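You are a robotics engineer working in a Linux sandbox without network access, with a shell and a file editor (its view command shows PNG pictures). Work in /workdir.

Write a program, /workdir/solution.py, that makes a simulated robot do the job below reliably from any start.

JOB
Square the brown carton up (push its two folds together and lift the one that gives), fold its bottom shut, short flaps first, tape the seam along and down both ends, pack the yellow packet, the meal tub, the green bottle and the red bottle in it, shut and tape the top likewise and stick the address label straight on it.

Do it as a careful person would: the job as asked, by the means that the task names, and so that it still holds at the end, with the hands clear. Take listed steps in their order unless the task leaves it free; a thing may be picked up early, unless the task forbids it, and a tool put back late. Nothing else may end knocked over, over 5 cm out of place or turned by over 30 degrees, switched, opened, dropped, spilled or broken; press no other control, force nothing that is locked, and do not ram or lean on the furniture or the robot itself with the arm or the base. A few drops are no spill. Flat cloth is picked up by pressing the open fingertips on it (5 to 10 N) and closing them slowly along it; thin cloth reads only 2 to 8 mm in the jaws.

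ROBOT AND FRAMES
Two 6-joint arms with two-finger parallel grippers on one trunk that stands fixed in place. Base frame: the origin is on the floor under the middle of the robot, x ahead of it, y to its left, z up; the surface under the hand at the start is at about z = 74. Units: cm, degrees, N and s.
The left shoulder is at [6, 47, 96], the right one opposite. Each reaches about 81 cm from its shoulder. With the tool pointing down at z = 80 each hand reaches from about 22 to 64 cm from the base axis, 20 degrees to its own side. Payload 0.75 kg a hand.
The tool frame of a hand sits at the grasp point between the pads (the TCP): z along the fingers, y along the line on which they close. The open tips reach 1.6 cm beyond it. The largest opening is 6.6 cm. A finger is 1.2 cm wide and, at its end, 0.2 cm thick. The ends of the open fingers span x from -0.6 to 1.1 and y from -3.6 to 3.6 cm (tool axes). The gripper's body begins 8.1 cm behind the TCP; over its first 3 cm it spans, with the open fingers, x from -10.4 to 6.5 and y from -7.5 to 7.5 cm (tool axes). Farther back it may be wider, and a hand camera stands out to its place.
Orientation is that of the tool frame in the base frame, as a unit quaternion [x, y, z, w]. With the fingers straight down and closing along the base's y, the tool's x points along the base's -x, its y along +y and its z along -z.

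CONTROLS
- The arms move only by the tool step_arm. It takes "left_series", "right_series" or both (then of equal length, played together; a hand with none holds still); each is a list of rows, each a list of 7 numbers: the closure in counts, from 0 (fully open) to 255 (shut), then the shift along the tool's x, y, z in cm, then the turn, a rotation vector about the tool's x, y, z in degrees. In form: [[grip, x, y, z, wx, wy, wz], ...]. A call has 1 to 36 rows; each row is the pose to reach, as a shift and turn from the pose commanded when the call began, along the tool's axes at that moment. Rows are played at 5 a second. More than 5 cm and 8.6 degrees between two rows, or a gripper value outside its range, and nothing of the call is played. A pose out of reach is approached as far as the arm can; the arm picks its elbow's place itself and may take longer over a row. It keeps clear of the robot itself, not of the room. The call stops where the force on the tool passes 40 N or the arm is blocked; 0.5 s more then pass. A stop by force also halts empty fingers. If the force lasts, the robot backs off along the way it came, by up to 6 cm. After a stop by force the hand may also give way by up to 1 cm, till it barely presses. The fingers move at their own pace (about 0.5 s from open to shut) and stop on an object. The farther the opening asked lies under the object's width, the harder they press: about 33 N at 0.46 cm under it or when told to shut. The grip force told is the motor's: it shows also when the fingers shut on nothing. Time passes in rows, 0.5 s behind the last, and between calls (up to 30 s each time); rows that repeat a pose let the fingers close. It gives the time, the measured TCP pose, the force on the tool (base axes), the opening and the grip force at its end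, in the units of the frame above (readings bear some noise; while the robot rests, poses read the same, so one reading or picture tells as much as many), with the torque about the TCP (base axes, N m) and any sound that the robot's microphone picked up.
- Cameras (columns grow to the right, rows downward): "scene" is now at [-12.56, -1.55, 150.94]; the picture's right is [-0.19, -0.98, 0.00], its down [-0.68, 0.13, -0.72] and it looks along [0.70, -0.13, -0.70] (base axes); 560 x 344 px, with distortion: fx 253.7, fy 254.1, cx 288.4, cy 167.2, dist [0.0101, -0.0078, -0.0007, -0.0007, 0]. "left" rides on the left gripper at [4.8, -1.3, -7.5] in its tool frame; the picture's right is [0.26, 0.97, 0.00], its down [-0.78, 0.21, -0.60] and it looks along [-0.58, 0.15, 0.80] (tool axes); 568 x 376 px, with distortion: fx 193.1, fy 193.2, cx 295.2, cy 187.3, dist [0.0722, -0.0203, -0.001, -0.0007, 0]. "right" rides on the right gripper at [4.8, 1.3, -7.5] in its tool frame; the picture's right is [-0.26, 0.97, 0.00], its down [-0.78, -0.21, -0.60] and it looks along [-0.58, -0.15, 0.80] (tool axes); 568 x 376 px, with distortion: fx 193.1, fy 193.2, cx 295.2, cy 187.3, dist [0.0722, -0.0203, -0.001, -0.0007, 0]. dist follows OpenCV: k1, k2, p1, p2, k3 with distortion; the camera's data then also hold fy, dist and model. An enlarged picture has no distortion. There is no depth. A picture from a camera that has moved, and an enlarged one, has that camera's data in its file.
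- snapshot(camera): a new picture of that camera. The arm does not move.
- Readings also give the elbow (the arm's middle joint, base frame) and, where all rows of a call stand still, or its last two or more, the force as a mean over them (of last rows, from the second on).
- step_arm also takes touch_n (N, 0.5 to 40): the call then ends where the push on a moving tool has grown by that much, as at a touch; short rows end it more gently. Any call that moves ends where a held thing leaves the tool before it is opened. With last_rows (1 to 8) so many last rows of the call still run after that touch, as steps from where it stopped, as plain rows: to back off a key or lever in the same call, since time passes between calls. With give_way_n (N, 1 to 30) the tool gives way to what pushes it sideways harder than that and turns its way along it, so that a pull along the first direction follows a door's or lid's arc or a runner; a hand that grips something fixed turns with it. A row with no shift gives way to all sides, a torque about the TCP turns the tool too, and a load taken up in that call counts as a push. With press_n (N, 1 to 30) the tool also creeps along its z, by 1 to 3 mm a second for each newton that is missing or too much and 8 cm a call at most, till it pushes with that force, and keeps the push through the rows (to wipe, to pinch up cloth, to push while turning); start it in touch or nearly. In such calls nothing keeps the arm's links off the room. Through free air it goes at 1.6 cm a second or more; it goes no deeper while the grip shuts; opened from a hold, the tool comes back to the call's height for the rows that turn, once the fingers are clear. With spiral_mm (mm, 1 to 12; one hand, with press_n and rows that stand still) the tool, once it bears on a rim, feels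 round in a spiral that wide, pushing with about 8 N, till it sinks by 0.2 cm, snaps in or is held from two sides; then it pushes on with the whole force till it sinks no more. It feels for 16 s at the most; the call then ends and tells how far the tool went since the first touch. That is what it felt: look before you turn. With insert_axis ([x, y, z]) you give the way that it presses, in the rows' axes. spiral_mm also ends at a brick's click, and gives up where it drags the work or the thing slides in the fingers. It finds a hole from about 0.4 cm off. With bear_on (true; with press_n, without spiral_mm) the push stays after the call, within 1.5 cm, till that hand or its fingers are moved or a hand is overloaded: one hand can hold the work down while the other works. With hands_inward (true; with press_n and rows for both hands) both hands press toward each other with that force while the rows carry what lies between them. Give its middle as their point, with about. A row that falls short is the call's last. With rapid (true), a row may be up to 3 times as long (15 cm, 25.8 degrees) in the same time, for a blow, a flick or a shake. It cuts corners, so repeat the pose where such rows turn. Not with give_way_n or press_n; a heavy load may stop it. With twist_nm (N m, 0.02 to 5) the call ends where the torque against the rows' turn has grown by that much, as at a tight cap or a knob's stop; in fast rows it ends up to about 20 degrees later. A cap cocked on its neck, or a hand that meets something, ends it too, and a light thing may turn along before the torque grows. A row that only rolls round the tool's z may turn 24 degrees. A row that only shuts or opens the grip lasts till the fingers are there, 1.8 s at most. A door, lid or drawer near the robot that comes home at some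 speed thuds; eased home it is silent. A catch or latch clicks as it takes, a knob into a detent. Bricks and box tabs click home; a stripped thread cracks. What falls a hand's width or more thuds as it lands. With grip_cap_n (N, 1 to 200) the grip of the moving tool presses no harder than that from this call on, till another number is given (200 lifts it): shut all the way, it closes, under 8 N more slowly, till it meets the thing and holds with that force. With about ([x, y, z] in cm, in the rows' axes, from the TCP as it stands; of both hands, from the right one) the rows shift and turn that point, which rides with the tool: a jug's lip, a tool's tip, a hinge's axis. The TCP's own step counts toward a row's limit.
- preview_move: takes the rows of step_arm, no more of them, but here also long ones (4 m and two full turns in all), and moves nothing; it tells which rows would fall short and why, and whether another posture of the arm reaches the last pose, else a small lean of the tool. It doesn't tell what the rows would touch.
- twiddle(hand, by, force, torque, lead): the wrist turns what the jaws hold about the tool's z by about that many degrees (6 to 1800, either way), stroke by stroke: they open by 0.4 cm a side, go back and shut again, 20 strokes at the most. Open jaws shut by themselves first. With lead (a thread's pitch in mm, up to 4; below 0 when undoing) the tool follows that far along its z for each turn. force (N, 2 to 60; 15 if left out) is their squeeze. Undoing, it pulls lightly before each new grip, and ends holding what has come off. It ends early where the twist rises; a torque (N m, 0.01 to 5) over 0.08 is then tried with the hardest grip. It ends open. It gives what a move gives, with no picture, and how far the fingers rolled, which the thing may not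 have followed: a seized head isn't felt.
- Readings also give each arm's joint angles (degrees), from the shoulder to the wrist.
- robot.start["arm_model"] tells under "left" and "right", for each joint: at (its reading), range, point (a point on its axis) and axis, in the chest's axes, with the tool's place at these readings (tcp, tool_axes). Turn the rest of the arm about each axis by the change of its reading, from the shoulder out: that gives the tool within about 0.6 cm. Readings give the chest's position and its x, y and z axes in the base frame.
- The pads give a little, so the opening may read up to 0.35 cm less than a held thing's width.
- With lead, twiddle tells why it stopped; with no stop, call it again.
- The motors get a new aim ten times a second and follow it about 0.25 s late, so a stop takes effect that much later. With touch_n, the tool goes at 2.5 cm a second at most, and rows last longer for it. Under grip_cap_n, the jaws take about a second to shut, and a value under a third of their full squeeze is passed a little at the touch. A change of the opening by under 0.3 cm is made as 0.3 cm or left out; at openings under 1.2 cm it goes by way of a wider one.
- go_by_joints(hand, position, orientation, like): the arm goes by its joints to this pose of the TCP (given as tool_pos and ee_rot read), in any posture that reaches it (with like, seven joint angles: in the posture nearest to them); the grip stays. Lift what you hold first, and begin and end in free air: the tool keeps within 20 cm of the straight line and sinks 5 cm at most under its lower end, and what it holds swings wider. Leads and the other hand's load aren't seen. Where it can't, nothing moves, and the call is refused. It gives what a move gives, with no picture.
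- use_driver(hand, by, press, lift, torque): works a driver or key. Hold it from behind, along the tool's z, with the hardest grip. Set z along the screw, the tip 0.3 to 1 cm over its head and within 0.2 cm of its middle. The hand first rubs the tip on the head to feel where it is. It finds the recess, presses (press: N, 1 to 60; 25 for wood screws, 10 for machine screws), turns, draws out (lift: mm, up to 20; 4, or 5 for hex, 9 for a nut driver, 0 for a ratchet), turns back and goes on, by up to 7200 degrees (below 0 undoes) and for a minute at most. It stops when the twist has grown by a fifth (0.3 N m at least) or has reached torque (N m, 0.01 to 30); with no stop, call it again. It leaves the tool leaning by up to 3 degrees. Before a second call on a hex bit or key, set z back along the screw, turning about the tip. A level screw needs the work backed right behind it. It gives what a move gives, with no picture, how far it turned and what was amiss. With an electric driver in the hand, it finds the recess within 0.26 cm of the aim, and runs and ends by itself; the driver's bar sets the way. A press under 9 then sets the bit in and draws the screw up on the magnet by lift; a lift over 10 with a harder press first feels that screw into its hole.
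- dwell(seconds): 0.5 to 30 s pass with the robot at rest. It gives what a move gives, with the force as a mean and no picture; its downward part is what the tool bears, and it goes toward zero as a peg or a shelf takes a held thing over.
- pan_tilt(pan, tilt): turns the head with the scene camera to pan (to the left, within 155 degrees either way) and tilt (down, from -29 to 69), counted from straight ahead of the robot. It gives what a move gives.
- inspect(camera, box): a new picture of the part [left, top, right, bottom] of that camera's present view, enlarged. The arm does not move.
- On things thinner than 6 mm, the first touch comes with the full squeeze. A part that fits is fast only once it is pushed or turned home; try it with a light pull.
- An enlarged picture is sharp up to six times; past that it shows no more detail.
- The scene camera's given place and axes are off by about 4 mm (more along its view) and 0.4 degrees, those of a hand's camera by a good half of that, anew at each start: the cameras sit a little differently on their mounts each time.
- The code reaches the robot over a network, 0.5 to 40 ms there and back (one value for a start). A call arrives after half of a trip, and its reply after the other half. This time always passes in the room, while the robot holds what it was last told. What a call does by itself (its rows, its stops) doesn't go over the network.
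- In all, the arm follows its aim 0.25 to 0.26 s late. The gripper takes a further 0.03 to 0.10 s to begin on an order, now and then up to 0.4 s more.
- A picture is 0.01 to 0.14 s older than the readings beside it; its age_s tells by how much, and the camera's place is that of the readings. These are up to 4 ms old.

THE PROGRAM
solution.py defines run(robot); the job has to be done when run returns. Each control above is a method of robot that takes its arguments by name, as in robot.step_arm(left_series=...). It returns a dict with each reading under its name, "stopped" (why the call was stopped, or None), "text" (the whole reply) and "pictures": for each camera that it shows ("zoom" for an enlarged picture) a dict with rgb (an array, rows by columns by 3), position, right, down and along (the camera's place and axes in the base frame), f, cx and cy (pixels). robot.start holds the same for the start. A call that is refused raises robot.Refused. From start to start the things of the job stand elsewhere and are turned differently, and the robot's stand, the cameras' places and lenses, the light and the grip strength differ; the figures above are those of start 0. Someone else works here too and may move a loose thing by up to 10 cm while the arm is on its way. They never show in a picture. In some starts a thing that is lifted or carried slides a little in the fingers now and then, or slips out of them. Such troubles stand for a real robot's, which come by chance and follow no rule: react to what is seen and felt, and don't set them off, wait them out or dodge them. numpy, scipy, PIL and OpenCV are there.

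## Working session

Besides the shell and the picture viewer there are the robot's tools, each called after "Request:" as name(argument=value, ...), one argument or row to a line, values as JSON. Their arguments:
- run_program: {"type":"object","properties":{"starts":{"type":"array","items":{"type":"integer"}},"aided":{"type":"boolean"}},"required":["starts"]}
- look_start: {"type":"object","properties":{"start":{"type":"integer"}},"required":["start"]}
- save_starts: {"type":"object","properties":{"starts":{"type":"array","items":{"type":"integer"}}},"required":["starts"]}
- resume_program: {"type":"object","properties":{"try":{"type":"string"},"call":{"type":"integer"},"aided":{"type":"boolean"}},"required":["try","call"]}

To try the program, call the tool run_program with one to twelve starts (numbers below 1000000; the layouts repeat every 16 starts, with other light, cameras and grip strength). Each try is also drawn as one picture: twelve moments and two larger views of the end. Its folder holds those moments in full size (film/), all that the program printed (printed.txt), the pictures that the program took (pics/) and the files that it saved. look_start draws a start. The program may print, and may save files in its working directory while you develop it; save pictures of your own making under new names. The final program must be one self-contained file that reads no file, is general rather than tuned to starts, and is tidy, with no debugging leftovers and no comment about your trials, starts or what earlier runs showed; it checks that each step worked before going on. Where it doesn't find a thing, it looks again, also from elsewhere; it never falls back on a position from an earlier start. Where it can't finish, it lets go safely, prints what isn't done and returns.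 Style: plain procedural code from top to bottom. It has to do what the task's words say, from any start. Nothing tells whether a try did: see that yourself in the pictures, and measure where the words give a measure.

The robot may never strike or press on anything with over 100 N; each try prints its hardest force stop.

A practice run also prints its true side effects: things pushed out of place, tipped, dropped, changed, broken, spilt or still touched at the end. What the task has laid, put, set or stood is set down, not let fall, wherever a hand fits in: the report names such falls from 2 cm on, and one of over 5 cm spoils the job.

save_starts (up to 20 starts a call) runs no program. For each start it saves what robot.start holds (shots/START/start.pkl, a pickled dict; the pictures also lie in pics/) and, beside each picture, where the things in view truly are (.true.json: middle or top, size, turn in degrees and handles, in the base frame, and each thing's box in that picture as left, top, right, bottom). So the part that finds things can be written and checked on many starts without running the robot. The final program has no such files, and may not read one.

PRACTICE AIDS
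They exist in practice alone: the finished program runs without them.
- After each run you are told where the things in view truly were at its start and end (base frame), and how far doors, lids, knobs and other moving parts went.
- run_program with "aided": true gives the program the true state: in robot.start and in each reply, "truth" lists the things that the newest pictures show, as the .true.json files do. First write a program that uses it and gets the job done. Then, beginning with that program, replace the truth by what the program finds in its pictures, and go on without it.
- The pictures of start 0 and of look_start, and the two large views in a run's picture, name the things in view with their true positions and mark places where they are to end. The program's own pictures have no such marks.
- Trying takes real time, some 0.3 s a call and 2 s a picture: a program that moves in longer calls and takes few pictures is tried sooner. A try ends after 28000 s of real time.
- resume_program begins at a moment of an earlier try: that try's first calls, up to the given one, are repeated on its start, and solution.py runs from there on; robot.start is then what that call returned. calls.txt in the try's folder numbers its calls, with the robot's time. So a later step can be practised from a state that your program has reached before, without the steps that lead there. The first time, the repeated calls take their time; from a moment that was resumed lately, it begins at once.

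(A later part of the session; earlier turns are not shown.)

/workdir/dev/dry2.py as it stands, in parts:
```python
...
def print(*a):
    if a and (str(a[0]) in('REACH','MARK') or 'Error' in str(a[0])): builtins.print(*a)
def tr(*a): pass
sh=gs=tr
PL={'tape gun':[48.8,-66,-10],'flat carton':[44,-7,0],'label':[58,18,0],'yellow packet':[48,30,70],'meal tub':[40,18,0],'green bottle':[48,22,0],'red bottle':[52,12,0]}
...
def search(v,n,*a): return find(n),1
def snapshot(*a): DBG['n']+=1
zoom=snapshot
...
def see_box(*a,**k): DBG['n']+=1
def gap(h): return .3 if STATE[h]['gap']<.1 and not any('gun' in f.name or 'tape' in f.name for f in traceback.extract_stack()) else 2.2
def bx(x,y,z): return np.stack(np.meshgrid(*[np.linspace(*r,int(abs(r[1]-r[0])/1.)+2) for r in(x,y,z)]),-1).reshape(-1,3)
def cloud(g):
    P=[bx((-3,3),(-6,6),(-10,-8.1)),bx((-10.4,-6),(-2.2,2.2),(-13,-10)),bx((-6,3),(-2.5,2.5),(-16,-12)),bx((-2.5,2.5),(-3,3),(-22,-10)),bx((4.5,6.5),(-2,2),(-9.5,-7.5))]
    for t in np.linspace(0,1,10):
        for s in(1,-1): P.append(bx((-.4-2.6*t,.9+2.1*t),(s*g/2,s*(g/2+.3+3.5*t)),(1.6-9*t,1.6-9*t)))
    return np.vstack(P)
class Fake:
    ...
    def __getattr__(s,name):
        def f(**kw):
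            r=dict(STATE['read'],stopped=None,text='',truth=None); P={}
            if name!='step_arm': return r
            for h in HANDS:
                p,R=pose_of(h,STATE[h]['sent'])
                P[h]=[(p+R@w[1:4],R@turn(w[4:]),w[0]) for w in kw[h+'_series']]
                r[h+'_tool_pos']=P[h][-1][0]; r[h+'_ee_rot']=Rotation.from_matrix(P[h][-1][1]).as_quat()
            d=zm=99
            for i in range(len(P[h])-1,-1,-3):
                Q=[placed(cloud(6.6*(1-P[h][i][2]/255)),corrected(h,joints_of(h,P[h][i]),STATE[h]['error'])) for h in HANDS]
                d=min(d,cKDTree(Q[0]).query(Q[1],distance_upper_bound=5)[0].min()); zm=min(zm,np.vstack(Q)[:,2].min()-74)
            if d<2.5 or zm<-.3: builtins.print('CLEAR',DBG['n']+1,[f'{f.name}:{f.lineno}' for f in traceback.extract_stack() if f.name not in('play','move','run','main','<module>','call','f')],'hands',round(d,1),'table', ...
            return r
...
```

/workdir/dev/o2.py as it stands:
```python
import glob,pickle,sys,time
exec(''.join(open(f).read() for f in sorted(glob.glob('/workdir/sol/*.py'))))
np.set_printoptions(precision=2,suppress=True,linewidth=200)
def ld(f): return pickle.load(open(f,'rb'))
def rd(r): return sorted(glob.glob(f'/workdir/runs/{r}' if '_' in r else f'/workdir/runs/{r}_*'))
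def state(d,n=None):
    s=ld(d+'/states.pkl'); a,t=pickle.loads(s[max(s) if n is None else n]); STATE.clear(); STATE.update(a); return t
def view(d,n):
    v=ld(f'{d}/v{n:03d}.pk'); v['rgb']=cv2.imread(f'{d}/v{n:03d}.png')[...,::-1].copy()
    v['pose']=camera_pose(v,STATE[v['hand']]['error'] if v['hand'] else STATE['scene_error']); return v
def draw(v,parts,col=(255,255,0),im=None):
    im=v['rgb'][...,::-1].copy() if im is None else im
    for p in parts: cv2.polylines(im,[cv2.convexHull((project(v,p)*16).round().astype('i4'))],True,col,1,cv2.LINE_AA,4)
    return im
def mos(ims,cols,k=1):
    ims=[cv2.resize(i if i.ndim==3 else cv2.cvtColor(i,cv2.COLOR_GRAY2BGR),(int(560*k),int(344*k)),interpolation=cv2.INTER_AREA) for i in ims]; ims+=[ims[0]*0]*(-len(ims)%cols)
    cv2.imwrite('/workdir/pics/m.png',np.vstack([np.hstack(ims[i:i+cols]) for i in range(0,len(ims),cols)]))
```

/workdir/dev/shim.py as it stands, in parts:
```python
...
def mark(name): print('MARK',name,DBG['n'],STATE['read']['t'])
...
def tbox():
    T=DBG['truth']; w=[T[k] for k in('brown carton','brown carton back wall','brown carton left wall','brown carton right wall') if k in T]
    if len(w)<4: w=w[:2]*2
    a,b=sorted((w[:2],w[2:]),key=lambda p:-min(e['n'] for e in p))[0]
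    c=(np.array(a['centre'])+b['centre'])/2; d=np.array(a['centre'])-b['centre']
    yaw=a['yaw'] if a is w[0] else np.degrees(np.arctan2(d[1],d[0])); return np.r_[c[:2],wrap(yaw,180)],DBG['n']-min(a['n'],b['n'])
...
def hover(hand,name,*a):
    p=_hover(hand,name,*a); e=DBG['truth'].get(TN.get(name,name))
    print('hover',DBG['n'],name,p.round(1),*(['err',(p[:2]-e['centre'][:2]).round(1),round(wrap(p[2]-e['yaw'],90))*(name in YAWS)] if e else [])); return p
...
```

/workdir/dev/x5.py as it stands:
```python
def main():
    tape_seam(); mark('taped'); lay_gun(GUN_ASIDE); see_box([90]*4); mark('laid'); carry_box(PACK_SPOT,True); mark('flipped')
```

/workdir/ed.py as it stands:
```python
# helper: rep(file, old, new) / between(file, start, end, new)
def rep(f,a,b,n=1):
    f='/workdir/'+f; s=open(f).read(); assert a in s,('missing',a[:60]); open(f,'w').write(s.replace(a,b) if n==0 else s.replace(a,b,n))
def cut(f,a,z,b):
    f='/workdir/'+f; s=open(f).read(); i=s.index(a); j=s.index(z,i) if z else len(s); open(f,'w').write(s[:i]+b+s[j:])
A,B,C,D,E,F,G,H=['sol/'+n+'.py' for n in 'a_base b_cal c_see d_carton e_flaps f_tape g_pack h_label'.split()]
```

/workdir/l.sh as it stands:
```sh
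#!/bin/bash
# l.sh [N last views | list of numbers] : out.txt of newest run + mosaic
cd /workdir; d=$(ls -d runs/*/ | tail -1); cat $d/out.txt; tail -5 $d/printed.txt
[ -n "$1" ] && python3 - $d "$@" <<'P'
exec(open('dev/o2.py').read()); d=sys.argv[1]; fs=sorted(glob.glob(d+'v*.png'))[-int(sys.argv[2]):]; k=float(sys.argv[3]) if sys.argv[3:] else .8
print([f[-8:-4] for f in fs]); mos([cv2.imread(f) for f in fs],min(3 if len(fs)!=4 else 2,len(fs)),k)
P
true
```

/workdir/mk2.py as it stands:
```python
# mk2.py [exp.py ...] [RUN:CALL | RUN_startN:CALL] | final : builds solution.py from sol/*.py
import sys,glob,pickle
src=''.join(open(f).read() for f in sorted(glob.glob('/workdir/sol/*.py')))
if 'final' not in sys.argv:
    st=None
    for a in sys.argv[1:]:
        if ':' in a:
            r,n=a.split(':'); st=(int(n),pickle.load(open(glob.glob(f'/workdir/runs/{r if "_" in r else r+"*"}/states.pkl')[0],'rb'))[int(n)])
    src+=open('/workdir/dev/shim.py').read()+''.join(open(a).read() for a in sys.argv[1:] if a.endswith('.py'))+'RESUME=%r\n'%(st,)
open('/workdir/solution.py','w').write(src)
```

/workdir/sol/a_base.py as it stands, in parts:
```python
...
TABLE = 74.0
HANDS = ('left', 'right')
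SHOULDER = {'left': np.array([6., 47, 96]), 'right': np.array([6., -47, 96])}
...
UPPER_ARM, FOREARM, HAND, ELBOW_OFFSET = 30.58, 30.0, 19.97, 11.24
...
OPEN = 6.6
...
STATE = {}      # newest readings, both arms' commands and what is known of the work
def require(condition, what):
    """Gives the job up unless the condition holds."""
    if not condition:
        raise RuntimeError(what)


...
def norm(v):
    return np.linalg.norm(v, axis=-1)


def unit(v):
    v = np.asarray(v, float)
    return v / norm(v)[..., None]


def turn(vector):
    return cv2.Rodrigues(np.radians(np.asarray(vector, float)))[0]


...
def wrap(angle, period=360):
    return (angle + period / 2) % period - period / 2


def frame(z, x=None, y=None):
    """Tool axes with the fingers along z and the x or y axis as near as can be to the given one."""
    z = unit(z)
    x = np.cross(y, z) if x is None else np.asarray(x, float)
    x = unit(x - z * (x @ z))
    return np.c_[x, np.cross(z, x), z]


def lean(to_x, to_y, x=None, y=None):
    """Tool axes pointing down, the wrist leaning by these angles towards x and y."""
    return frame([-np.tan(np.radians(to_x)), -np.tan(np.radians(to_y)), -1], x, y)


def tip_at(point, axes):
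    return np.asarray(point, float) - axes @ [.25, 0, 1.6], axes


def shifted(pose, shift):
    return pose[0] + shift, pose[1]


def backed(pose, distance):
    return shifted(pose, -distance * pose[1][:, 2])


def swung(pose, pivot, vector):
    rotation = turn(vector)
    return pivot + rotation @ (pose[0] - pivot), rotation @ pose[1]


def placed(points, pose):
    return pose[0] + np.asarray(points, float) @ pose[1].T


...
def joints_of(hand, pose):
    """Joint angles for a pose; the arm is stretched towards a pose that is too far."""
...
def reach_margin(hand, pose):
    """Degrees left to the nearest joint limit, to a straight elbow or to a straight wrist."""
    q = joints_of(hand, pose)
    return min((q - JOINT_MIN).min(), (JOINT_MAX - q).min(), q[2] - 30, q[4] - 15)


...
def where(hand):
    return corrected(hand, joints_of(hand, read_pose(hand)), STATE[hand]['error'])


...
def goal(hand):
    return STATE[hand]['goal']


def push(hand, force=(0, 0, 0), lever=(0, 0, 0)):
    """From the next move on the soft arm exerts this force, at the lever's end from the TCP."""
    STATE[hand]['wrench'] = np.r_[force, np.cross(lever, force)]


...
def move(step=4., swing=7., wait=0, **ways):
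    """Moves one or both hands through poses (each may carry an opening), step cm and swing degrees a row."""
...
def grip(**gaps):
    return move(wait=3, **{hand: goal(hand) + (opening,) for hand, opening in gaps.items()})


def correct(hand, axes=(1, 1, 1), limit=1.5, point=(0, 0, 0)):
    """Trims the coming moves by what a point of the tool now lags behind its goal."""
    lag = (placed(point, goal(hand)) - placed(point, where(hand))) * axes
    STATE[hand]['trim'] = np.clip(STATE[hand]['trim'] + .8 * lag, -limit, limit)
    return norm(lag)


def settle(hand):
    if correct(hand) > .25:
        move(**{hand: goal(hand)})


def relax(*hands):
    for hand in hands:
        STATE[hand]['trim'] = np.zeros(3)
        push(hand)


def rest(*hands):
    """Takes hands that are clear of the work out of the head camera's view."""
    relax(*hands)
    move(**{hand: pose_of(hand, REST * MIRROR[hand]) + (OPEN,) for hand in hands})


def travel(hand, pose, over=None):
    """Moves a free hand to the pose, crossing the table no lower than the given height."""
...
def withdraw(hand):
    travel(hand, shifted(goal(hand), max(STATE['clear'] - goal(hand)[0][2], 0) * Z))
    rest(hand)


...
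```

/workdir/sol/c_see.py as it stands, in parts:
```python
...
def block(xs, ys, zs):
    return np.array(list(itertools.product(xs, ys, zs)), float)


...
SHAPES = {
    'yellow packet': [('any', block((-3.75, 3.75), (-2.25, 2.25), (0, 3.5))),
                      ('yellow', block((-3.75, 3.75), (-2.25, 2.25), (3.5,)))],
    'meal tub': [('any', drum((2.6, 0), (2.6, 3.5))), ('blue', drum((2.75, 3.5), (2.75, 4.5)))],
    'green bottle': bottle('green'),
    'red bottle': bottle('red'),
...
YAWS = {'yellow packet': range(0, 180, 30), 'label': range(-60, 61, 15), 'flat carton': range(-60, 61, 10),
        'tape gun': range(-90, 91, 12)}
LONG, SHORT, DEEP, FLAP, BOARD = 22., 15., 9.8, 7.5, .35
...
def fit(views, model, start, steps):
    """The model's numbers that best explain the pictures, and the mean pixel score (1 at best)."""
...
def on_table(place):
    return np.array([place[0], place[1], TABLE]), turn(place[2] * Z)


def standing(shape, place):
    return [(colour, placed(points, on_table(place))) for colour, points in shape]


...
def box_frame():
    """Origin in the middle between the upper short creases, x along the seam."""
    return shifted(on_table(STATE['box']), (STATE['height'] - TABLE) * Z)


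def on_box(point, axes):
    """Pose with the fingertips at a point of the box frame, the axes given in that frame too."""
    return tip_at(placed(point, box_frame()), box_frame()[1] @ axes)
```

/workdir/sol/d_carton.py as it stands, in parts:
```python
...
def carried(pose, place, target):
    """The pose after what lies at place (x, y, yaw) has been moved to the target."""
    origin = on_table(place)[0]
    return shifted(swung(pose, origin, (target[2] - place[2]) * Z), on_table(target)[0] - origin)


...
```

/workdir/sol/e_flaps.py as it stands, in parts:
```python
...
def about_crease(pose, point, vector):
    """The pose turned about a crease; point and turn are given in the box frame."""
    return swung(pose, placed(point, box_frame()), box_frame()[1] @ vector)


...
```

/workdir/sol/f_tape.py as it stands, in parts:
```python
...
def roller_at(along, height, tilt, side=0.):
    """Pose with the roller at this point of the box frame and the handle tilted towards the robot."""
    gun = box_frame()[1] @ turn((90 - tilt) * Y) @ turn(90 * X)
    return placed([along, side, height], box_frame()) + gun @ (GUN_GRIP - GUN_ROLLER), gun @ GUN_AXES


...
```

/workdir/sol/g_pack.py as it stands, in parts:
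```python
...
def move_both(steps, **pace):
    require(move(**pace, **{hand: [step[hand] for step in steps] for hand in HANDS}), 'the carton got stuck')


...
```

```bash
cd /workdir && sed -i "s/stopped=None,text='',truth=None/stopped=None,text='',truth=None,heard='rip'/" dev/dry2.py && python3 dev/dry2.py
```

```text
MARK taped 190 310.3
MARK laid 199 310.3
MARK flipped 215 310.3
```

Request:
resume_program(
  try="060_start0",
  call=170,
  aided=true,
)

```text
start 0: the program ran to its end; ended at 409 s after 43 calls; force stops 0; side effects: none; picture: runs/063_start0/film.png
truly, at the start (base frame, cm): yellow packet middle [48.5, 30.7, 75.7], turned -106.0 degrees; brown carton inside top [42.3, -5.0, 81.8], turned -105.0 degrees; meal tub middle [40.2, 18.0, 76.2], turned 96.0 degrees; green bottle middle [47.9, 21.9, 78.2], turned -126.0 degrees; red bottle middle [52.5, 12.1, 78.2], turned -118.0 degrees; address label middle [62.0, 21.0, 81.5], turned -93.0 degrees; brown carton back bottom flap middle [34.1, -18.2, 75.1], turned to 0.0 degrees (shut 90.0, open 0.0); brown carton front bottom flap middle [38.1, -3.8, 74.2], turned to 0.0 degrees (shut 90.0, open 0.0); brown carton back wall middle [42.9, -20.7, 75.1], turned to 178.0 degrees (shut 90.0, open 0.0); brown carton left bottom flap middle [39.4, -0.5, 74.8], turned to 0.0 degrees (shut 90.0, open 0.0); brown carton left wall middle [47.8, -2.8, 74.8], turned to 2.0 degrees (shut 90.0, open 0.0); brown carton back top flap middle [51.7, -23.1, 75.1], turned to 0.0 degrees (shut 90.0, open 0.0); brown carton front top flap middle [55.7, -8.6, 74.2], turned to 0.0 degrees (shut 90.0, open 0.0); brown carton left top flap middle [56.2, -5.1, 74.8], turned to 0.0 degrees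 (shut 90.0, open 0.0); label feeder middle [64.5, 20.8, 77.7], turned -93.0 degrees
truly, at the end (base frame, cm): brown carton middle [39.0, 2.8, 79.5], turned 0.0 degrees; yellow packet middle [48.5, 30.7, 75.7], turned -106.0 degrees; meal tub middle [40.2, 18.0, 76.2], turned 96.0 degrees; green bottle middle [47.9, 21.9, 78.2], turned -126.0 degrees; red bottle middle [52.5, 12.1, 78.2], turned -118.0 degrees; address label middle [62.0, 21.0, 81.5], turned -93.0 degrees; red tape gun middle [48.1, -65.8, 76.9], turned -5.0 degrees; brown carton back top flap middle [39.7, -12.5, 88.6], turned to 0.8 degrees (shut 90.0, open 0.0)
truly, parts that move: brown carton back bottom flap turns from 90 (shut) to 0 (open) degrees: 0 at the start, 0 to 90.3 on the way, 90 at the end; brown carton front bottom flap turns from 90 (shut) to 0 (open) degrees: 0 at the start, 0 to 90.3 on the way, 90.2 at the end; brown carton back wall turns from 90 (shut) to 0 (open) degrees: 178 at the start, 92.6 to 178 on the way, 92.6 at the end; brown carton left bottom flap turns from 90 (shut) to 0 (open) degrees: 0 at the start, 0 to 90 on the way, 89.9 at the end; brown carton left wall turns from 90 (shut) to 0 (open) degrees: 2 at the start, 2 to 87.4 on the way, 87.4 at the end; brown carton back top flap turns from 90 (shut) to 0 (open) degrees: 0 at the start, 0 to 1.4 on the way, 0.8 at the end; brown carton front top flap turns from 90 (shut) to 0 (open) degrees: 0 at the start, 0 to 0.9 on the way, 0.9 at the end; brown carton left top flap turns from 90 (shut) to 0 (open) degrees: 0 at the start, 0 to 0 on the way, -0 at the end
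```

```bash
cd /workdir && ./l.sh 6 .8 | cut -c1-130
```

```text
(12.5, -4.2, 11, -5.5, 0) 172 rol [10.1 -0.4 -4.9] phi 3 inh [-0.3  0.8  0.1] t 92 box [ 0.1 -0.1 -0.1] F [16  5 -6] T -1.12 g 2.3
HEARD 173 rip, rip
(12.5, 0.5, 11, -5.5, 2) 173 rol [9.9 0.  0.1] phi 2 inh [-0.4  0.9  0.2] t 92 box [ 0.1 -0.1 -0.1] F [ 6  1 -8] T -0.79 g 2.35 ri
(10.5, 2.2, 11, -2, 0) 174 rol [9.1 0.5 1.7] phi 7 inh [0.  0.4 0.2] t 92 box [ 0.1 -0.1 -0.1] F [13  6 -2] T 0.17 g 2.19 
HEARD 175 rip, rip, rip
(3, 1.7, 11, -1, -10) 175 rol [ 2.8 -0.3  1.7] phi 10 inh [0.  0.5 0.2] t 92 box [ 0.1 -0.2 -0.1] F [8 3 7] T -0.04 g 2.19 rip, ri
(-3, 1.7, 12, -1, -10) 178 rol [-3.4 -0.2  1.7] phi 10 inh [0.  0.4 0.1] t 92 box [ 0.1 -0.1 -0.1] F [6 3 5] T 0.01 g 2.19 rip
HEARD 179 rip, rip
(-9, 1.7, 14, -1, -10) 179 rol [-9.4 -0.1  1.6] phi 12 inh [-0.   0.4  0.1] t 92 box [ 0.1 -0.1 -0.1] F [6 3 7] T -0.04 g 2.19 rip
(-13.5, 1.7, 18, -1, -9) 180 rol [-14.7  -0.6  -0.2] phi 14 inh [-0.   0.4  0.1] t 89 box [ 0.1 -0.1 -0.1] F [ 5  6 -5] T 0.17 g 2
(-14, -1.6, 54, 0, -2) 181 rol [-14.    0.3  -1.8] phi 53 inh [0.2 0.3 0.1] t 91 box [ 0.1 -0.1 -0.1] F [0 0 1] T 0.31 g 2.19 
(-12.5, -1.6, 54, 6, -1) 182 rol [-11.5   0.7   0.3] phi 61 inh [ 0.4 -0.3  0.4] t 92 box [ 0.1 -0.1 -0.1] F [-7 -5 -2] T 1.08 g 2
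(-12.5, -4.9, 54, 6, -2) 183 rol [-11.4   0.1  -3.4] phi 60 inh [ 0.4 -0.3  0.4] t 91 box [ 0.1 -0.1 -0.1] F [-6  2  1] T 0.93 g 2
HEARD 184 snap
(-12.5, -4.9, 38, 6, -1) 184 rol [-10.8  -0.1  -3.8] phi 46 inh [ 0.4 -0.3  0.4] t 90 box [ 0.1 -0.1 -0.1] F [ -8   1 -12] T 1.11 
MARK taped 188 353.7
laid 192 rol [ 22.2 -63.4 -15.1] phi 90 inh [0.1 0.2 0.2] t 1 box [ 0.2  0.  -0.1] F [ 0  1 10] T 0.31 g 2.19 
see [42.5 -7.7 -3.4  2.9][90 43 90 83] err[-0.2 -0.  -0.4] 197 ton [43.5, 0.0, 86.9] y177 t90
MARK laid 197 374.2
sq 201 l [43.3  2.  84.2] e[ 0.2 -0.   0. ] F[-3  9  2] g6.59 r [ 42.  -17.2  84.4] e[0.  0.1 0.2] F[-2 -8  0] g6.59
 201 bb=90 fb=90 lb=90 lw=87 rb=90 ton [43.5, 0.1, 86.9] y177 t90
up 202 l [41.1  3.6 92.5] e[ 0.1 -0.  -0.7] F[ 7  0 -3] g6.59 r [ 40.5 -15.7  93. ] e[ 0.   0.1 -0.3] F[ 1 -6 -5] g6.59
 202 bb=90 fb=90 lb=90 lw=87 rb=90 ton [42.0, 1.3, 88.0] y178 t84
90 203 l [41.4  3.4 92.2] e[ 0.1  0.  -0. ] F[-1  8  1] g6.59 r [ 41.  -15.6  92.1] e[ 0.3 -0.1 -0.1] F[-4 -8  0] g6.59
 203 bb=90 fb=90 lb=89 lw=87 rb=89 ton [43.8, 1.5, 92.4] y177 t90
180 205 l [40.9  3.1 93. ] e[-0.2 -0.2 -0.6] F[ 8 -2 -2] g6.59 r [ 40.4 -15.3  93.4] e[-0.1  0.1 -0.2] F[ 6  0 -2] g6.59
 205 bb=90 fb=90 lb=89 lw=87 rb=89 ton [41.3, 1.6, 91.3] y-4 t82
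dn 208 l [39.1  4.3 85.7] e[ 0.1 -0.5  1.4] F[-3 10 15] g6.59 r [ 39.1 -14.1  84.4] e[ 0.1 -0.2  0.1] F[ 1 -9  5] g6.59
 208 bb=90 fb=90 lw=87 rb=89 ton [39.0, 2.7, 79.5] y0 t88
see [38.8 -5.1 -0.7  0.4][-3  1 55  3] err[-0.5 -0.2 -0.7]old 213 ton [39.0, 2.8, 79.5] y0 t90
MARK flipped 213 409.0
END 213 real 160
['v197', 'v204', 'v206', 'v209', 'v213']
```

View /workdir/pics/m.png

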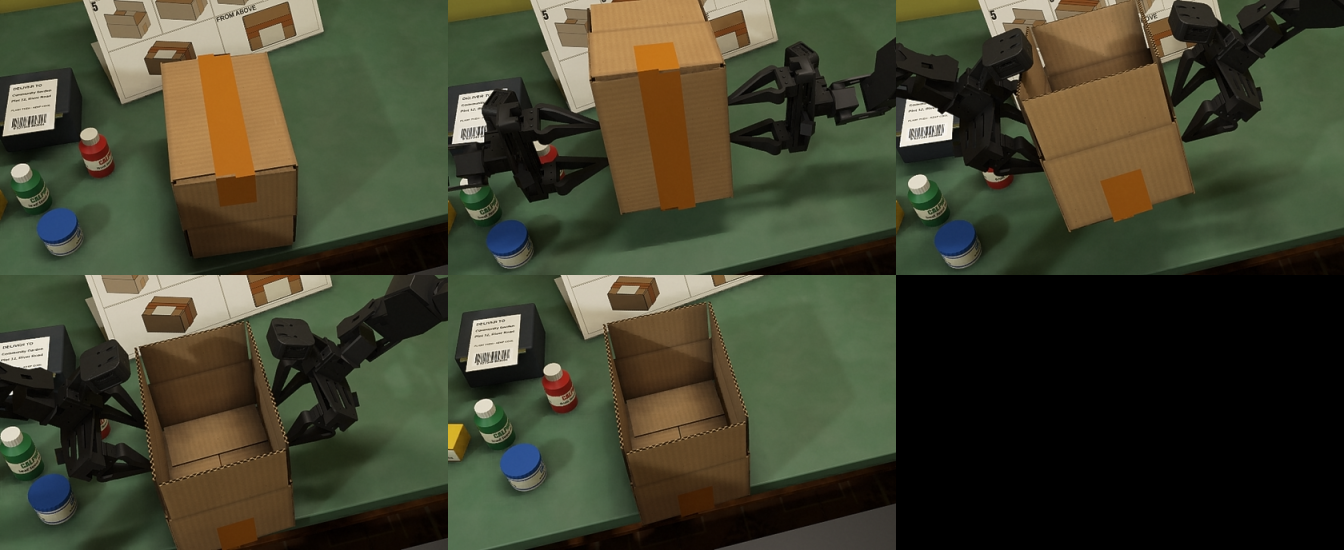

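```bash
cd /workdir && cat > dev/x6.py <<'E'
def main():
    def ow(place,up,sl,sx,out=0):
        body=shifted(on_table(place),(12+up)*Z); s=np.radians(sl)
        return {h:tip_at(placed(side*(7.85+.8*np.sin(s)+out)*Y,body),body[1]@frame([0,-side,-np.tan(s)],x=sx*Z)) for h,side in zip(HANDS,(1,-1))}
    for sx,sls in((-1,(0,15,30,45)),(1,(15,30,45))):
        pl=tbox()[0]; relax(*HANDS); move_both([ow(pl,16,30,sx,6)])
        for sl in sls:
            pl=tbox()[0]; relax(*HANDS); move_both([ow(pl,0,sl,sx,1.5)])
            for h in HANDS: correct(h)
            move_both([ow(pl,0,sl,sx)],step=.5)
            for f in (4,8): push('left',-f*Y); push('right',f*Y); move_both([ow(pl,0,sl,sx)])
            move_both([ow(pl,3,sl,sx)],step=.6,wait=4); sh((sx,sl)); tr()
            move_both([ow(pl,0,sl,sx)],step=.6); push('left'); push('right'); move_both([ow(pl,0,sl,sx,2)],step=.6)
        move_both([ow(pl,16,30,sx,6)])
E
python3 mk2.py dev/x6.py 063:197 && python3 dev/dry2.py
```

```text
(no output)
```

Request:
resume_program(
  try="063_start0",
  call=197,
  aided=true,
)

```text
start 0: the program ran to its end; ended at 453 s after 53 calls; force stops 0; side effects: none; picture: runs/064_start0/film.png
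truly, at the start (base frame, cm): yellow packet middle [48.5, 30.7, 75.7], turned -106.0 degrees; brown carton inside top [42.3, -5.0, 81.8], turned -105.0 degrees; meal tub middle [40.2, 18.0, 76.2], turned 96.0 degrees; green bottle middle [47.9, 21.9, 78.2], turned -126.0 degrees; red bottle middle [52.5, 12.1, 78.2], turned -118.0 degrees; address label middle [62.0, 21.0, 81.5], turned -93.0 degrees; brown carton back bottom flap middle [34.1, -18.2, 75.1], turned to 0.0 degrees (shut 90.0, open 0.0); brown carton front bottom flap middle [38.1, -3.8, 74.2], turned to 0.0 degrees (shut 90.0, open 0.0); brown carton back wall middle [42.9, -20.7, 75.1], turned to 178.0 degrees (shut 90.0, open 0.0); brown carton left bottom flap middle [39.4, -0.5, 74.8], turned to 0.0 degrees (shut 90.0, open 0.0); brown carton left wall middle [47.8, -2.8, 74.8], turned to 2.0 degrees (shut 90.0, open 0.0); brown carton back top flap middle [51.7, -23.1, 75.1], turned to 0.0 degrees (shut 90.0, open 0.0); brown carton front top flap middle [55.7, -8.6, 74.2], turned to 0.0 degrees (shut 90.0, open 0.0); brown carton left top flap middle [56.2, -5.1, 74.8], turned to 0.0 degrees (shut 90.0, open 0.0); label feeder middle [64.5, 20.8, 77.7], turned -93.0 degrees
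truly, at the end (base frame, cm): brown carton middle [42.7, 0.8, 86.9], turned 177.0 degrees; yellow packet middle [48.5, 30.7, 75.7], turned -106.0 degrees; brown carton inside top [42.4, -6.9, 91.6], turned 177.0 degrees; meal tub middle [40.0, 18.0, 76.2], turned 96.0 degrees; green bottle middle [47.9, 21.9, 78.2], turned -126.0 degrees; red bottle middle [52.5, 12.1, 78.2], turned -118.0 degrees; address label middle [62.0, 21.0, 81.5], turned -93.0 degrees; brown carton front bottom flap middle [42.5, -3.0, 92.2], turned to 90.1 degrees (shut 90.0, open 0.0); brown carton back bottom flap middle [41.5, -10.7, 92.2], turned to 89.9 degrees (shut 90.0, open 0.0); brown carton back wall middle [41.3, -14.5, 86.9], turned to 92.6 degrees (shut 90.0, open 0.0); brown carton left bottom flap middle [49.4, -7.0, 91.8], turned to 89.7 degrees (shut 90.0, open 0.0); brown carton right bottom flap middle [34.7, -6.7, 91.8], turned to 89.8 degrees (shut 90.0, open 0.0); brown carton left wall middle [53.2, -7.4, 86.9], turned to 87.4 degrees (shut 90.0, open 0.0); brown carton right wall middle [30.9, -6.3, 86.9], turned to 87.4 degrees (shut 90.0, open 0.0); brown carton front top flap middle [42.7, 0.7, 77.8], turned to 1.5 degrees (shut 90.0, open 0.0); brown carton back top flap middle [41.3, -14.5, 77.8], turned to 0.6 degrees (shut 90.0, open 0.0)
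truly, parts that move: brown carton back bottom flap turns from 90 (shut) to 0 (open) degrees: 0 at the start, 0 to 90.3 on the way, 89.9 at the end; brown carton front bottom flap turns from 90 (shut) to 0 (open) degrees: 0 at the start, 0 to 90.3 on the way, 90.1 at the end; brown carton back wall turns from 90 (shut) to 0 (open) degrees: 178 at the start, 92.6 to 178 on the way, 92.6 at the end; brown carton left bottom flap turns from 90 (shut) to 0 (open) degrees: 0 at the start, 0 to 90 on the way, 89.7 at the end; brown carton left wall turns from 90 (shut) to 0 (open) degrees: 2 at the start, 2 to 87.4 on the way, 87.4 at the end; brown carton back top flap turns from 90 (shut) to 0 (open) degrees: 0 at the start, 0 to 1.4 on the way, 0.6 at the end; brown carton front top flap turns from 90 (shut) to 0 (open) degrees: 0 at the start, 0 to 1.5 on the way, 1.5 at the end; brown carton left top flap turns from 90 (shut) to 0 (open) degrees: 0 at the start, 0 to 0 on the way, 0 at the end
```

```bash
cd /workdir && ./l.sh | sed 's/bb=.*ton/ton/;s/g6.59//g' | paste - - | cut -c1-200
```

```text
(-1, 0) 203 l [43.4  1.9 88.6] e[ 0.2  0.1 -0.6] F[ 6  3 -6]  r [ 42.2 -17.1  88.7] e[-0.   0.  -0.5] F[ 5 -6 -7] 	 203 ton [43.5, 0.1, 89.2] y177 t89
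(-1, 15) 210 l [43.4  2.  89.7] e[0.  0.  0.1] F[ 6  1 -6]  r [ 42.5 -17.   89.8] e[0.1 0.1 0.1] F[ 4 -5 -5] 	 210 ton [43.6, 0.2, 89.5] y177 t89
(-1, 30) 217 l [43.1  2.  89.6] e[-0.2 -0.1 -0.4] F[ 1  5 -6]  r [ 42.1 -16.8  90. ] e[-0.2  0.1  0. ] F[-1 -7 -5] 	 217 ton [43.3, 0.3, 89.2] y177 t89
(-1, 45) 224 l [42.8  1.8 90. ] e[-0.3 -0.2 -0.3] F[ 0  6 -4]  r [ 42.1 -16.6  90.3] e[-0.1  0.1 -0. ] F[ 0 -6 -5] 	 224 ton [43.3, 0.2, 87.8] y177 t84
(1, 15) 233 l [43.   2.6 88.6] e[ 0.1  0.2 -0.6] F[ 6  2 -6]  r [ 41.8 -16.7  89.2] e[-0.1  0.2  0. ] F[ 4 -4 -4] 	 233 ton [42.9, 0.6, 89.0] y177 t87
(1, 30) 240 l [42.9  2.7 89.5] e[ 0.1 -0.  -0.1] F[ 3  5 -4]  r [ 41.6 -16.7  89.6] e[-0.1  0.1  0. ] F[ 0 -7 -5] 	 240 ton [42.9, 0.7, 89.4] y177 t89
(1, 45) 247 l [42.9  2.7 89.8] e[ 0.1 -0.  -0.2] F[ 1  6 -5]  r [ 41.6 -16.6  89.9] e[-0.3  0.1 -0.1] F[ 0 -5 -6] 	 247 ton [42.8, 0.7, 88.1] y177 t85
END 250 real 149	
```

```bash
cd /workdir; cat > /tmp/a.py <<'E'
exec(open('dev/o2.py').read())
ims=[]
for d in rd('050'):
    T=state(d); vs,vz=view(d,3),view(d,6); o=[]; im=None
    for n in ('yellow packet','meal tub','green bottle','red bottle','label'):
        t=time.time(); p,s0=search(vs,n,(47,-21),(24,60)); q,s=fit([vz],lambda p:standing(SHAPES[n],p),p,[1,1,4*(n in YAWS)])
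        e=T['address label' if n=='label' else n]
        o.append(f"{n[:3]} {norm(p[:2]-e['centre'][:2]):.1f}>{(q[:2]-e['centre'][:2]).round(1)} {s:.2f}"+(f" {wrap(q[2]-e['yaw'],90):.0f}" if n in YAWS else ''))
        im=draw(vz,[b for a,b in standing(SHAPES[n],q)],im=im)
    print(d[-7:],*o,round(time.time()-t,1)); ims.append(im)
mos(ims[:4],2,1)
STATE['height']=TABLE+10.35
for b in((39,-4.5,0),(39,-4.5,4),(39,-4.5,8),(40,-4,4)):
    STATE['box']=np.r_[b,0,0,0,0,0]; print(b,np.round([reach_margin('right',roller_at(*w)) for w in[(14.5,-4.2,11),(-14,0,50),(-14,-1.6,54),(-12.5,-4.9,60),(-15,-4.5,35),(-14,-2,35,-14),(2,0,35,-16)]]),joints_of('right',roller_at(-14,-1.6,54)).round())
E
python3 /tmp/a.py
```

```text
_start0 yel 0.3>[ 0. -0.] 0.60 2 mea 0.5>[0.1 0.1] 0.68 gre 0.5>[0.2 0.2] 0.59 red 0.7>[0.3 0.1] 0.61 lab 0.1>[-0.1  0. ] 0.83 1 0.8
start13 yel 0.5>[-0.  -0.2] 0.56 0 mea 0.2>[ 0.1 -0.2] 0.69 gre 0.4>[ 0.2 -0.1] 0.60 red 0.5>[ 0.4 -0. ] 0.65 lab 0.1>[ 0.1 -0.2] 0.81 0 0.8
start14 yel 0.5>[-0.2  0.2] 0.55 1 mea 0.2>[-0.2 -0. ] 0.79 gre 0.4>[0.2 0.1] 0.60 red 0.8>[0.2 0.2] 0.67 lab 0.2>[ 0. -0.] 0.83 0 0.8
_start2 yel 0.9>[ 0.5 -0.4] 0.56 -0 mea 0.8>[ 0.4 -0.2] 0.97 gre 0.8>[ 0.6 -0.3] 0.59 red 0.8>[ 0.6 -0.4] 0.93 lab 0.6>[ 0.4 -0.2] 0.84 -0 0.8
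_start5 yel 0.9>[-0.5  0. ] 0.66 -1 mea 0.2>[-0.1  0.2] 0.65 gre 0.4>[-0.1  0.3] 0.63 red 0.6>[-0.   0.3] 0.62 lab 0.4>[-0.2  0.2] 0.78 0 0.8
_start9 yel 1.0>[-0.7 -0.1] 0.59 1 mea 0.3>[-0.3  0.1] 0.71 gre 0.3>[-0.4  0.1] 0.80 red 0.2>[-0.3  0.1] 0.83 lab 0.4>[-0.4 -0.1] 0.82 0 0.9
(39, -4.5, 0) [27. -1. -5. -6. 12. 13. 40.] [ 81.   8. 145. 179.  57. -54.]
(39, -4.5, 4) [23. 10.  5.  3. 22. 15. 45.] [ 77.   6. 149. 169.  59. -50.]
(39, -4.5, 8) [20. 21. 15. 12. 31. 18. 48.] [ 71.   4. 151. 159.  61. -46.]
(40, -4, 4) [21. 12.  7.  5. 24. 17. 47.] [ 75.   7. 147. 167.  59. -49.]
```

View /workdir/pics/m.png

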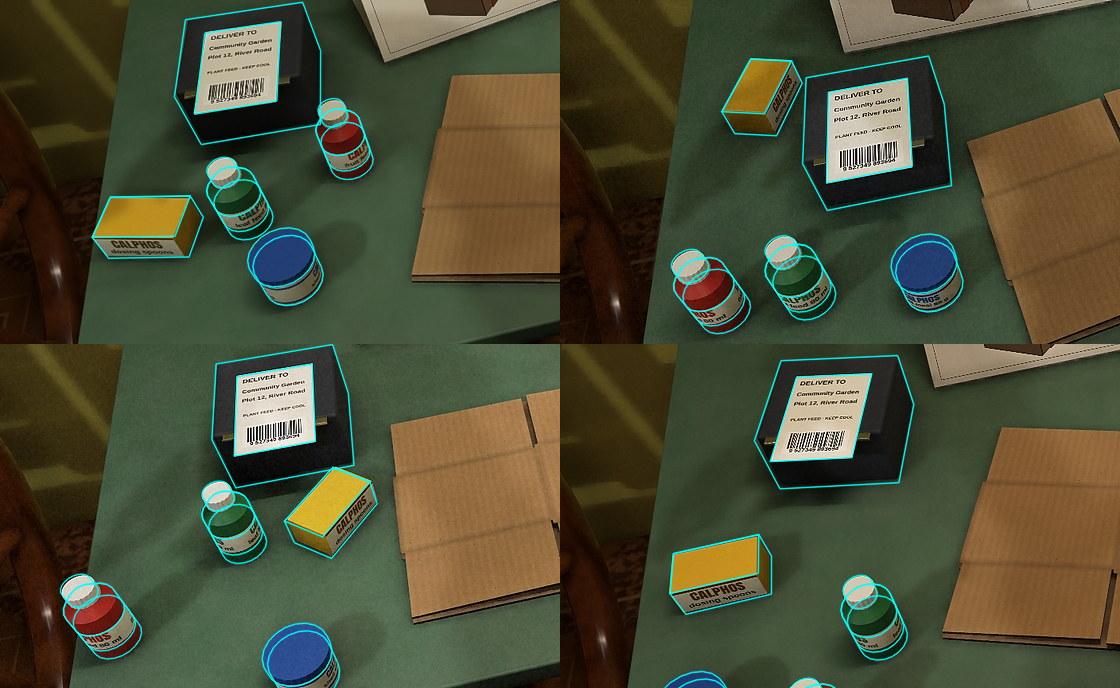

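```bash
cd /workdir && cat > sol/g_pack.py <<'E'
# ---------------------------------------------------------------- turning the carton over

FLIP_SPOT = np.array([41, -15.5, 0])    # where the turned carton is set down, clear of the goods
PACK_SPOT = np.array([39.5, -5, 6])     # where the left hand reaches into it
HOLD_HEIGHT = 13.6                      # of the fingertips on the carton that stands on its top flaps
FULL_HEIGHT = 18.4


def on_walls(place, height, roll=0., out=0.):
    """Poses of both hands with their open fingertips on the long walls of the rolled carton."""
    body = shifted(on_table(place), height * Z)[0], turn(place[2] * Z) @ turn(-roll * Y)
    slope = np.radians(26 * np.cos(np.radians(roll)) ** 3)
    reach = SHORT / 2 + BOARD + .8 * abs(np.sin(slope)) + out
    return {hand: tip_at(placed(side * reach * Y, body), body[1] @ frame([0, -side, -np.tan(slope)], x=Z))
            for hand, side in zip(HANDS, (1, -1))}


def move_both(*steps, **pace):
    require(move(**pace, **{hand: [step[hand] for step in steps] for hand in HANDS}), 'the carton got stuck')


def turn_over():
    """Takes the carton between both hands, rolls it over and sets it on its taped bottom."""
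    place, low = STATE['box'][:3], FULL_HEIGHT - HOLD_HEIGHT
    move_both(on_walls(place, 28, out=5), on_walls(place, HOLD_HEIGHT + .7, out=1.5), wait=1)
    for hand in HANDS:
        correct(hand)
    move_both(on_walls(place, HOLD_HEIGHT), step=.5)
    for force in 5, 10:
        push('left', -force * Y)
        push('right', force * Y)
        move_both(on_walls(place, HOLD_HEIGHT))
    middle = (place + FLIP_SPOT) / 2
    move_both(on_walls(place, HOLD_HEIGHT + 2.5), on_walls(middle, 21), step=1)
    tr('up')
    move_both(*[on_walls(middle, 21, roll) for roll in range(5, 181, 5)], on_walls(FLIP_SPOT, 17, 180), step=1.5)
    move_both(on_walls(FLIP_SPOT, low + 2, 180), step=1.5)
    tr('low')
    move_both(on_walls(FLIP_SPOT, low - .2, 180), step=.5, wait=1)
    for hand in HANDS:
        push(hand)
    move_both(on_walls(FLIP_SPOT, low, 180, 1.5), step=.5)
    move_both(on_walls(FLIP_SPOT, 15, 180, 2), on_walls(FLIP_SPOT, 26, 180, 5))
    STATE.update(box=np.r_[FLIP_SPOT, -STATE['box'][3], 0, 0, 0, 0], height=TABLE + 10.4, clear=TABLE + 22)
    rest(*HANDS)
    see_box()


def pinch_long_flap(hand):
    """Pinches the upright long flap on the hand's side from above."""
    side = 1 if hand == 'left' else -1
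    pose = on_box([-2 * (side > 0), side * (SHORT + BOARD) / 2, 4.2], lean(-25 * (side > 0), 0, x=-X))
    travel(hand, backed(pose, 6.5) + (4.5,))
    settle(hand)
    move(1.5, **{hand: pose})
    grip(**{hand: 0})
    require(gap(hand) > .15, 'a top flap could not be gripped')
    return pose


def spread_box():
    """The right hand brings the carton to the left hand and holds its right flap out of the way."""
    pinch = pinch_long_flap('right')
    there = carried(pinch, STATE['box'], PACK_SPOT)
    move(1.2, 2, right=[shifted(pinch, 1.2 * Z), shifted(there, 1.2 * Z)], wait=1)
    correct('right')
    move(.4, right=there)
    STATE['box'][:3] = PACK_SPOT
    see_box([0] * 4)
    pinch_long_flap('left')
    push('left', -4 * Z)
    move(right=[about_crease(there, [0, -SHORT / 2, .4], angle * X) for angle in range(4, 61, 4)])
    sh('bent'); tr()
    relax('left')
    grip(left=4.5)
    move(2, left=backed(goal('left'), 7))
    rest('left')
    see_box([0, 0, 0, -60])
    return there


def raise_right_flap(upright):
    """Bends the spread flap back past upright, since it springs out again, and lets it go."""
    bends = [about_crease(upright, [0, -SHORT / 2, .4], angle * X) for angle in range(55, -21, -5)]
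    move(right=bends + bends[:-7:-1])
    grip(right=4.5)
    move(2, right=backed(goal('right'), 7))
    withdraw('right')
    see_box([0, 0, 0, -10])


# ---------------------------------------------------------------- packing

# Half length, half width and height of each thing.
SIZES = {'yellow packet': (3.75, 2.25, 3.5), 'meal tub': (2.6, 2.6, 4.5), 'green bottle': (2, 2, 8.5),
         'red bottle': (2, 2, 8.5), 'label': (7, 6, 7.5)}
# Width and height of the grip, the hand's lean, and the thing's x, y and the hand's yaw in the carton.
GOODS = {'yellow packet': (4.5, 2.7, 21, (2.7, -3, 95)), 'meal tub': (5.5, 3.7, 21, (-3.4, -3.7, 72)),
         'green bottle': (2.4, 8.4, 28, (8.2, .3, 180)), 'red bottle': (2.4, 8.5, 4, (-8.2, .5, 0))}
FLOOR = .75


def hand_points(opening):
    """Points on the fingers and on the gripper's body, in the tool frame."""
    def filled(*spans):
        return block(*[np.linspace(a, b, int(b - a) + 2) for a, b in spans])

    half = opening / 2
    rail = max(6, half + 4.2)
    fingers = [block((-.5 - 2.2 * t, 1 + 1.8 * t), (-half - .3 - 3.5 * t, half + .3 + 3.5 * t), (1.6 - 9 * t,))
               for t in np.linspace(0, 1, 10)]
    return np.vstack(fingers + [filled((-2.5, 2.5), (-rail, rail), (-9, -8.1)),
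                                filled((-10.4, -6), (-2.2, 2.2), (-12, -9.6)),
                                filled((4.5, 6.5), (-2.6, 2.6), (-9.5, -7.2))])


def clearance(points, obstacles):
    """Least distance of the points from blocks on the table, each given as (place, size)."""
    least = np.inf
    for place, size in obstacles:
        origin, axes = on_table(place)
        beyond = abs((points - origin) @ axes) - size
        least = min(least, (norm(np.maximum(beyond, 0)) + np.minimum(beyond.max(1), 0)).min())
    return least


def in_reach(pose, up=0.):
    """The raised pose, leant towards the left shoulder as far as the arm needs."""
    pose = shifted(pose, up * Z)
    axis = unit(np.cross(Z, SHOULDER['left'] - pose[0]))
    for _ in range(30):
        if norm(backed(pose, HAND)[0] - SHOULDER['left']) < 59.2:
            break
        pose = swung(pose, pose[0], 2 * axis)
    return pose


def plan_grip(name, place, obstacles):
    """The grip that keeps the left hand clear of the thing's neighbours."""
    width, height, slant, _ = GOODS[name]
    points, now = hand_points(min(width + 2, OPEN)), joints_of('left', goal('left'))
    options = []
    for yaw in (place[2] + 180 * np.arange(2) if name in YAWS else range(0, 360, 10)):
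        for extra in ((0, -6, 6, -12, 12) if height < 5 else (0,)):
            pose = shifted(on_table(place), height * Z)[0], turn(yaw * Z) @ lean(slant + extra, 0, x=X)
            merit = min(clearance(placed(points, pose), obstacles), 2) + min(reach_margin('left', pose), 0) / 5
            options.append((merit - abs(extra) / 12 - abs(joints_of('left', pose) - now).max() / 200, pose))
    return max(options, key=lambda option: option[0])[1]


def pick(name, neighbours):
    """Grips the thing with the left hand and tells whether it is held."""
    view = snapshot('scene')
    obstacles = [(search(view, other, (47, 15), (24, 24))[0], SIZES[other]) for other in neighbours]
    obstacles.append((STATE['box'], (LONG / 2 + BOARD, SHORT / 2 + BOARD, FULL_HEIGHT)))
    width = GOODS[name][0]
    place = hover('left', name, lambda place: in_reach(plan_grip(name, place, obstacles), 9) + (OPEN,))
    pose = plan_grip(name, place, obstacles)
    print(name,'clear',round(clearance(placed(hand_points(min(width+2,OPEN)),pose),obstacles),1),joints_of('left',pose).round())
    move(2, wait=1, left=in_reach(pose, 3.5) + (min(width + 2, OPEN),))
    for _ in range(2):
        settle('left')
    move(.8, wait=1, left=pose)
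    sh('pick',['left'])
    if where('left')[0][2] < pose[0][2] + .9:
        settle('left')
        grip(left=0)
    return abs(gap('left') - width) < .6


def put_in(name):
    """Carries the gripped thing over the flaps and sets it on the carton's floor; tells whether it arrived."""
    width, height, slant, (x, y, yaw) = GOODS[name]

    def inside(up, share=1.):
        point = placed([x * share, y * share, FLOOR + height], on_table(STATE['box']))
        return in_reach((point, box_frame()[1] @ turn(yaw * Z) @ lean(slant, 0, x=X)), up)

    taken = goal('left')
    move(2.5, 6, left=[in_reach(taken, up) for up in (4, 10, 16, 22)] + [inside(21, .7)], wait=1)
    if gap('left') < width - .8:
        return False
    correct('left')
    move(2, left=[inside(16, .7), inside(11, .75)], wait=1)
    correct('left')
    move(1.5, left=[inside(7, .9), inside(4.5)], wait=1)
    sh('in',['left'])
    correct('left', (1, 1, 0))
    move(.8, left=inside(-.2), wait=1)
    sh('down',['left']); zoom([*STATE['box'][:2],84],20)
    held = gap('left') > width - .8
    grip(left=min(width + 1, OPEN))
    move(1.5, left=[inside(3), inside(7, .85), inside(12, .7)])
    snapshot('left')
    move(left=inside(22 - height, .7))
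    return held


def pack():
    upright = spread_box()
    mark('spread')
    waiting = list(GOODS)
    while waiting:
        name = waiting.pop(0)
        for _ in range(4):
            if pick(name, waiting + ['label']) and put_in(name):
                break
            grip(left=OPEN)
            move(2, left=in_reach(goal('left'), max(STATE['clear'] - goal('left')[0][2], 0)))
            rest('left')
        else:
            require(False, f'the {name} could not be packed')
        rest('left')
    mark('packed')
    raise_right_flap(upright)


E
echo "def main():
    turn_over(); mark('flipped'); pack(); mark('done')" > dev/x5.py; python3 - <<'E'
from ed import *
cut('dev/dry2.py',"def gap(h)","def bx","""def gap(h):
    st=sys._getframe(1); names=[f.name for f in traceback.extract_stack()]
    return st.f_locals['width'] if 'width' in st.f_locals else .3 if STATE[h]['gap']<.1 and not any('gun' in n or 'tape' in n for n in names) else 2.2
if sys.argv[1:]:
    import json; L=json.load(open('/workdir/dev/layouts.json'))[sys.argv[1]]; PL.update(L); PL['label']=np.add(L['address label'],[0,0,90])
""")
rep('dev/dry2.py',"'Error' in str(a[0])","'Error' in str(a[0]) or 'clear' in a[1:2]")
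rep('dev/dry2.py',"'clear' in a[1:2]","'clear' in map(str,a[1:2])")
E
python3 mk2.py dev/x5.py 063:197 && python3 dev/dry2.py; for i in $(seq 1 15); do (echo $i $(python3 dev/dry2.py $i | grep "clear\|Err\|REACH left [0-9]* pick\|CLEAR" | sed 's/^\(...\)[a-z ]* clear \([-0-9.]*\).*/\1 \2/') ) & done; wait
```

```text
MARK flipped 210 374.2
MARK spread 226 374.2
yellow packet clear 3.7 [-13.  39.  94. -26.  53. 114.]
meal tub clear 4.4 [-46.  29. 112.  30.  25. -61.]
green bottle clear 1.8 [-37.  27. 105.  35.  30. -65.]
REACH left 285 travel:294 [-39.  52.  27.   4.  98. -98.] 60.0
red bottle clear 0.7 [-39.  57.  42.   4.  81. -99.]
MARK packed 302 374.2
MARK done 308 374.2
4 yel 7.2 mea 2.8 gre 2.1 red 3.7
15 yel 8.2 REACH left 233 pick:1201 [-24. 21. 131. -46. 13. 70.] 30.5 REACH left 235 pick:1205 [-24. 21. 131. -46. 13. 70.] 30.5 mea 0.8 gre 5.1 red 2.5
14 yel -0.9 mea 7.1 gre 2.6 red 11.6
13 yel 1.4 mea 1.9 gre 2.4 red 9.0
10 yel 3.6 mea 2.3 gre 2.3 red 5.7
1 yel 7.7 mea 2.4 gre 3.7 red 11.8
6 yel 1.4 mea 2.1 gre 13.5 red 2.3
8 yel 0.9 mea 1.7 gre 4.8 red 7.7
5 yel 1.5 mea 1.0 gre 4.4 red 5.8
9 yel 1.1 mea 0.5 gre 3.2 red 8.8
12 yel 1.9 mea 0.8 gre 2.9 red 12.7
11 yel 2.1 mea 2.3 gre 3.8 red 13.4
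2 yel 3.6 mea 5.4 gre 2.7 red 8.3
7 yel 1.9 mea 1.9 gre 3.2 red 13.6
3 yel 1.4 mea 1.6 gre 3.8 red 11.3
```

Request:
resume_program(
  try="063_start0",
  call=197,
  aided=true,
)

```text
start 0: the program ran to its end; ended at 573 s after 110 calls; force stops 0; side effects: none; picture: runs/065_start0/film.png
truly, at the start (base frame, cm): yellow packet middle [48.5, 30.7, 75.7], turned -106.0 degrees; brown carton inside top [42.3, -5.0, 81.8], turned -105.0 degrees; meal tub middle [40.2, 18.0, 76.2], turned 96.0 degrees; green bottle middle [47.9, 21.9, 78.2], turned -126.0 degrees; red bottle middle [52.5, 12.1, 78.2], turned -118.0 degrees; address label middle [62.0, 21.0, 81.5], turned -93.0 degrees; brown carton back bottom flap middle [34.1, -18.2, 75.1], turned to 0.0 degrees (shut 90.0, open 0.0); brown carton front bottom flap middle [38.1, -3.8, 74.2], turned to 0.0 degrees (shut 90.0, open 0.0); brown carton back wall middle [42.9, -20.7, 75.1], turned to 178.0 degrees (shut 90.0, open 0.0); brown carton left bottom flap middle [39.4, -0.5, 74.8], turned to 0.0 degrees (shut 90.0, open 0.0); brown carton left wall middle [47.8, -2.8, 74.8], turned to 2.0 degrees (shut 90.0, open 0.0); brown carton back top flap middle [51.7, -23.1, 75.1], turned to 0.0 degrees (shut 90.0, open 0.0); brown carton front top flap middle [55.7, -8.6, 74.2], turned to 0.0 degrees (shut 90.0, open 0.0); brown carton left top flap middle [56.2, -5.1, 74.8], turned to 0.0 degrees (shut 90.0, open 0.0); label feeder middle [64.5, 20.8, 77.7], turned -93.0 degrees
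truly, at the end (base frame, cm): brown carton middle [38.0, 3.3, 79.7], turned 6.0 degrees; yellow packet middle [44.0, -7.4, 76.5], turned -81.0 degrees; meal tub middle [37.9, -9.2, 76.8], turned 3.0 degrees; green bottle middle [48.6, -8.7, 79.0], turned -120.0 degrees; red bottle middle [33.1, -10.3, 79.0], turned 18.0 degrees; address label middle [62.0, 21.0, 81.5], turned -93.0 degrees; red tape gun middle [48.1, -65.8, 76.9], turned -5.0 degrees; brown carton back top flap middle [40.4, -12.3, 88.6], turned to -3.1 degrees (shut 90.0, open 0.0)
truly, parts that move: brown carton back bottom flap turns from 90 (shut) to 0 (open) degrees: 0 at the start, 0 to 90.2 on the way, 89.2 at the end; brown carton front bottom flap turns from 90 (shut) to 0 (open) degrees: 0 at the start, 0 to 90.3 on the way, 89.9 at the end; brown carton back wall turns from 90 (shut) to 0 (open) degrees: 178 at the start, 92.6 to 178 on the way, 92.6 at the end; brown carton left bottom flap turns from 90 (shut) to 0 (open) degrees: 0 at the start, 0 to 90 on the way, 89.7 at the end; brown carton left wall turns from 90 (shut) to 0 (open) degrees: 2 at the start, 2 to 87.4 on the way, 87.4 at the end; brown carton back top flap turns from 90 (shut) to 0 (open) degrees: 0 at the start, -61 to 1.4 on the way, -3.1 at the end; brown carton front top flap turns from 90 (shut) to 0 (open) degrees: 0 at the start, -12.8 to 143.9 on the way, 80.5 at the end; brown carton left top flap turns from 90 (shut) to 0 (open) degrees: 0 at the start, 0 to 0 on the way, 0 at the end
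```

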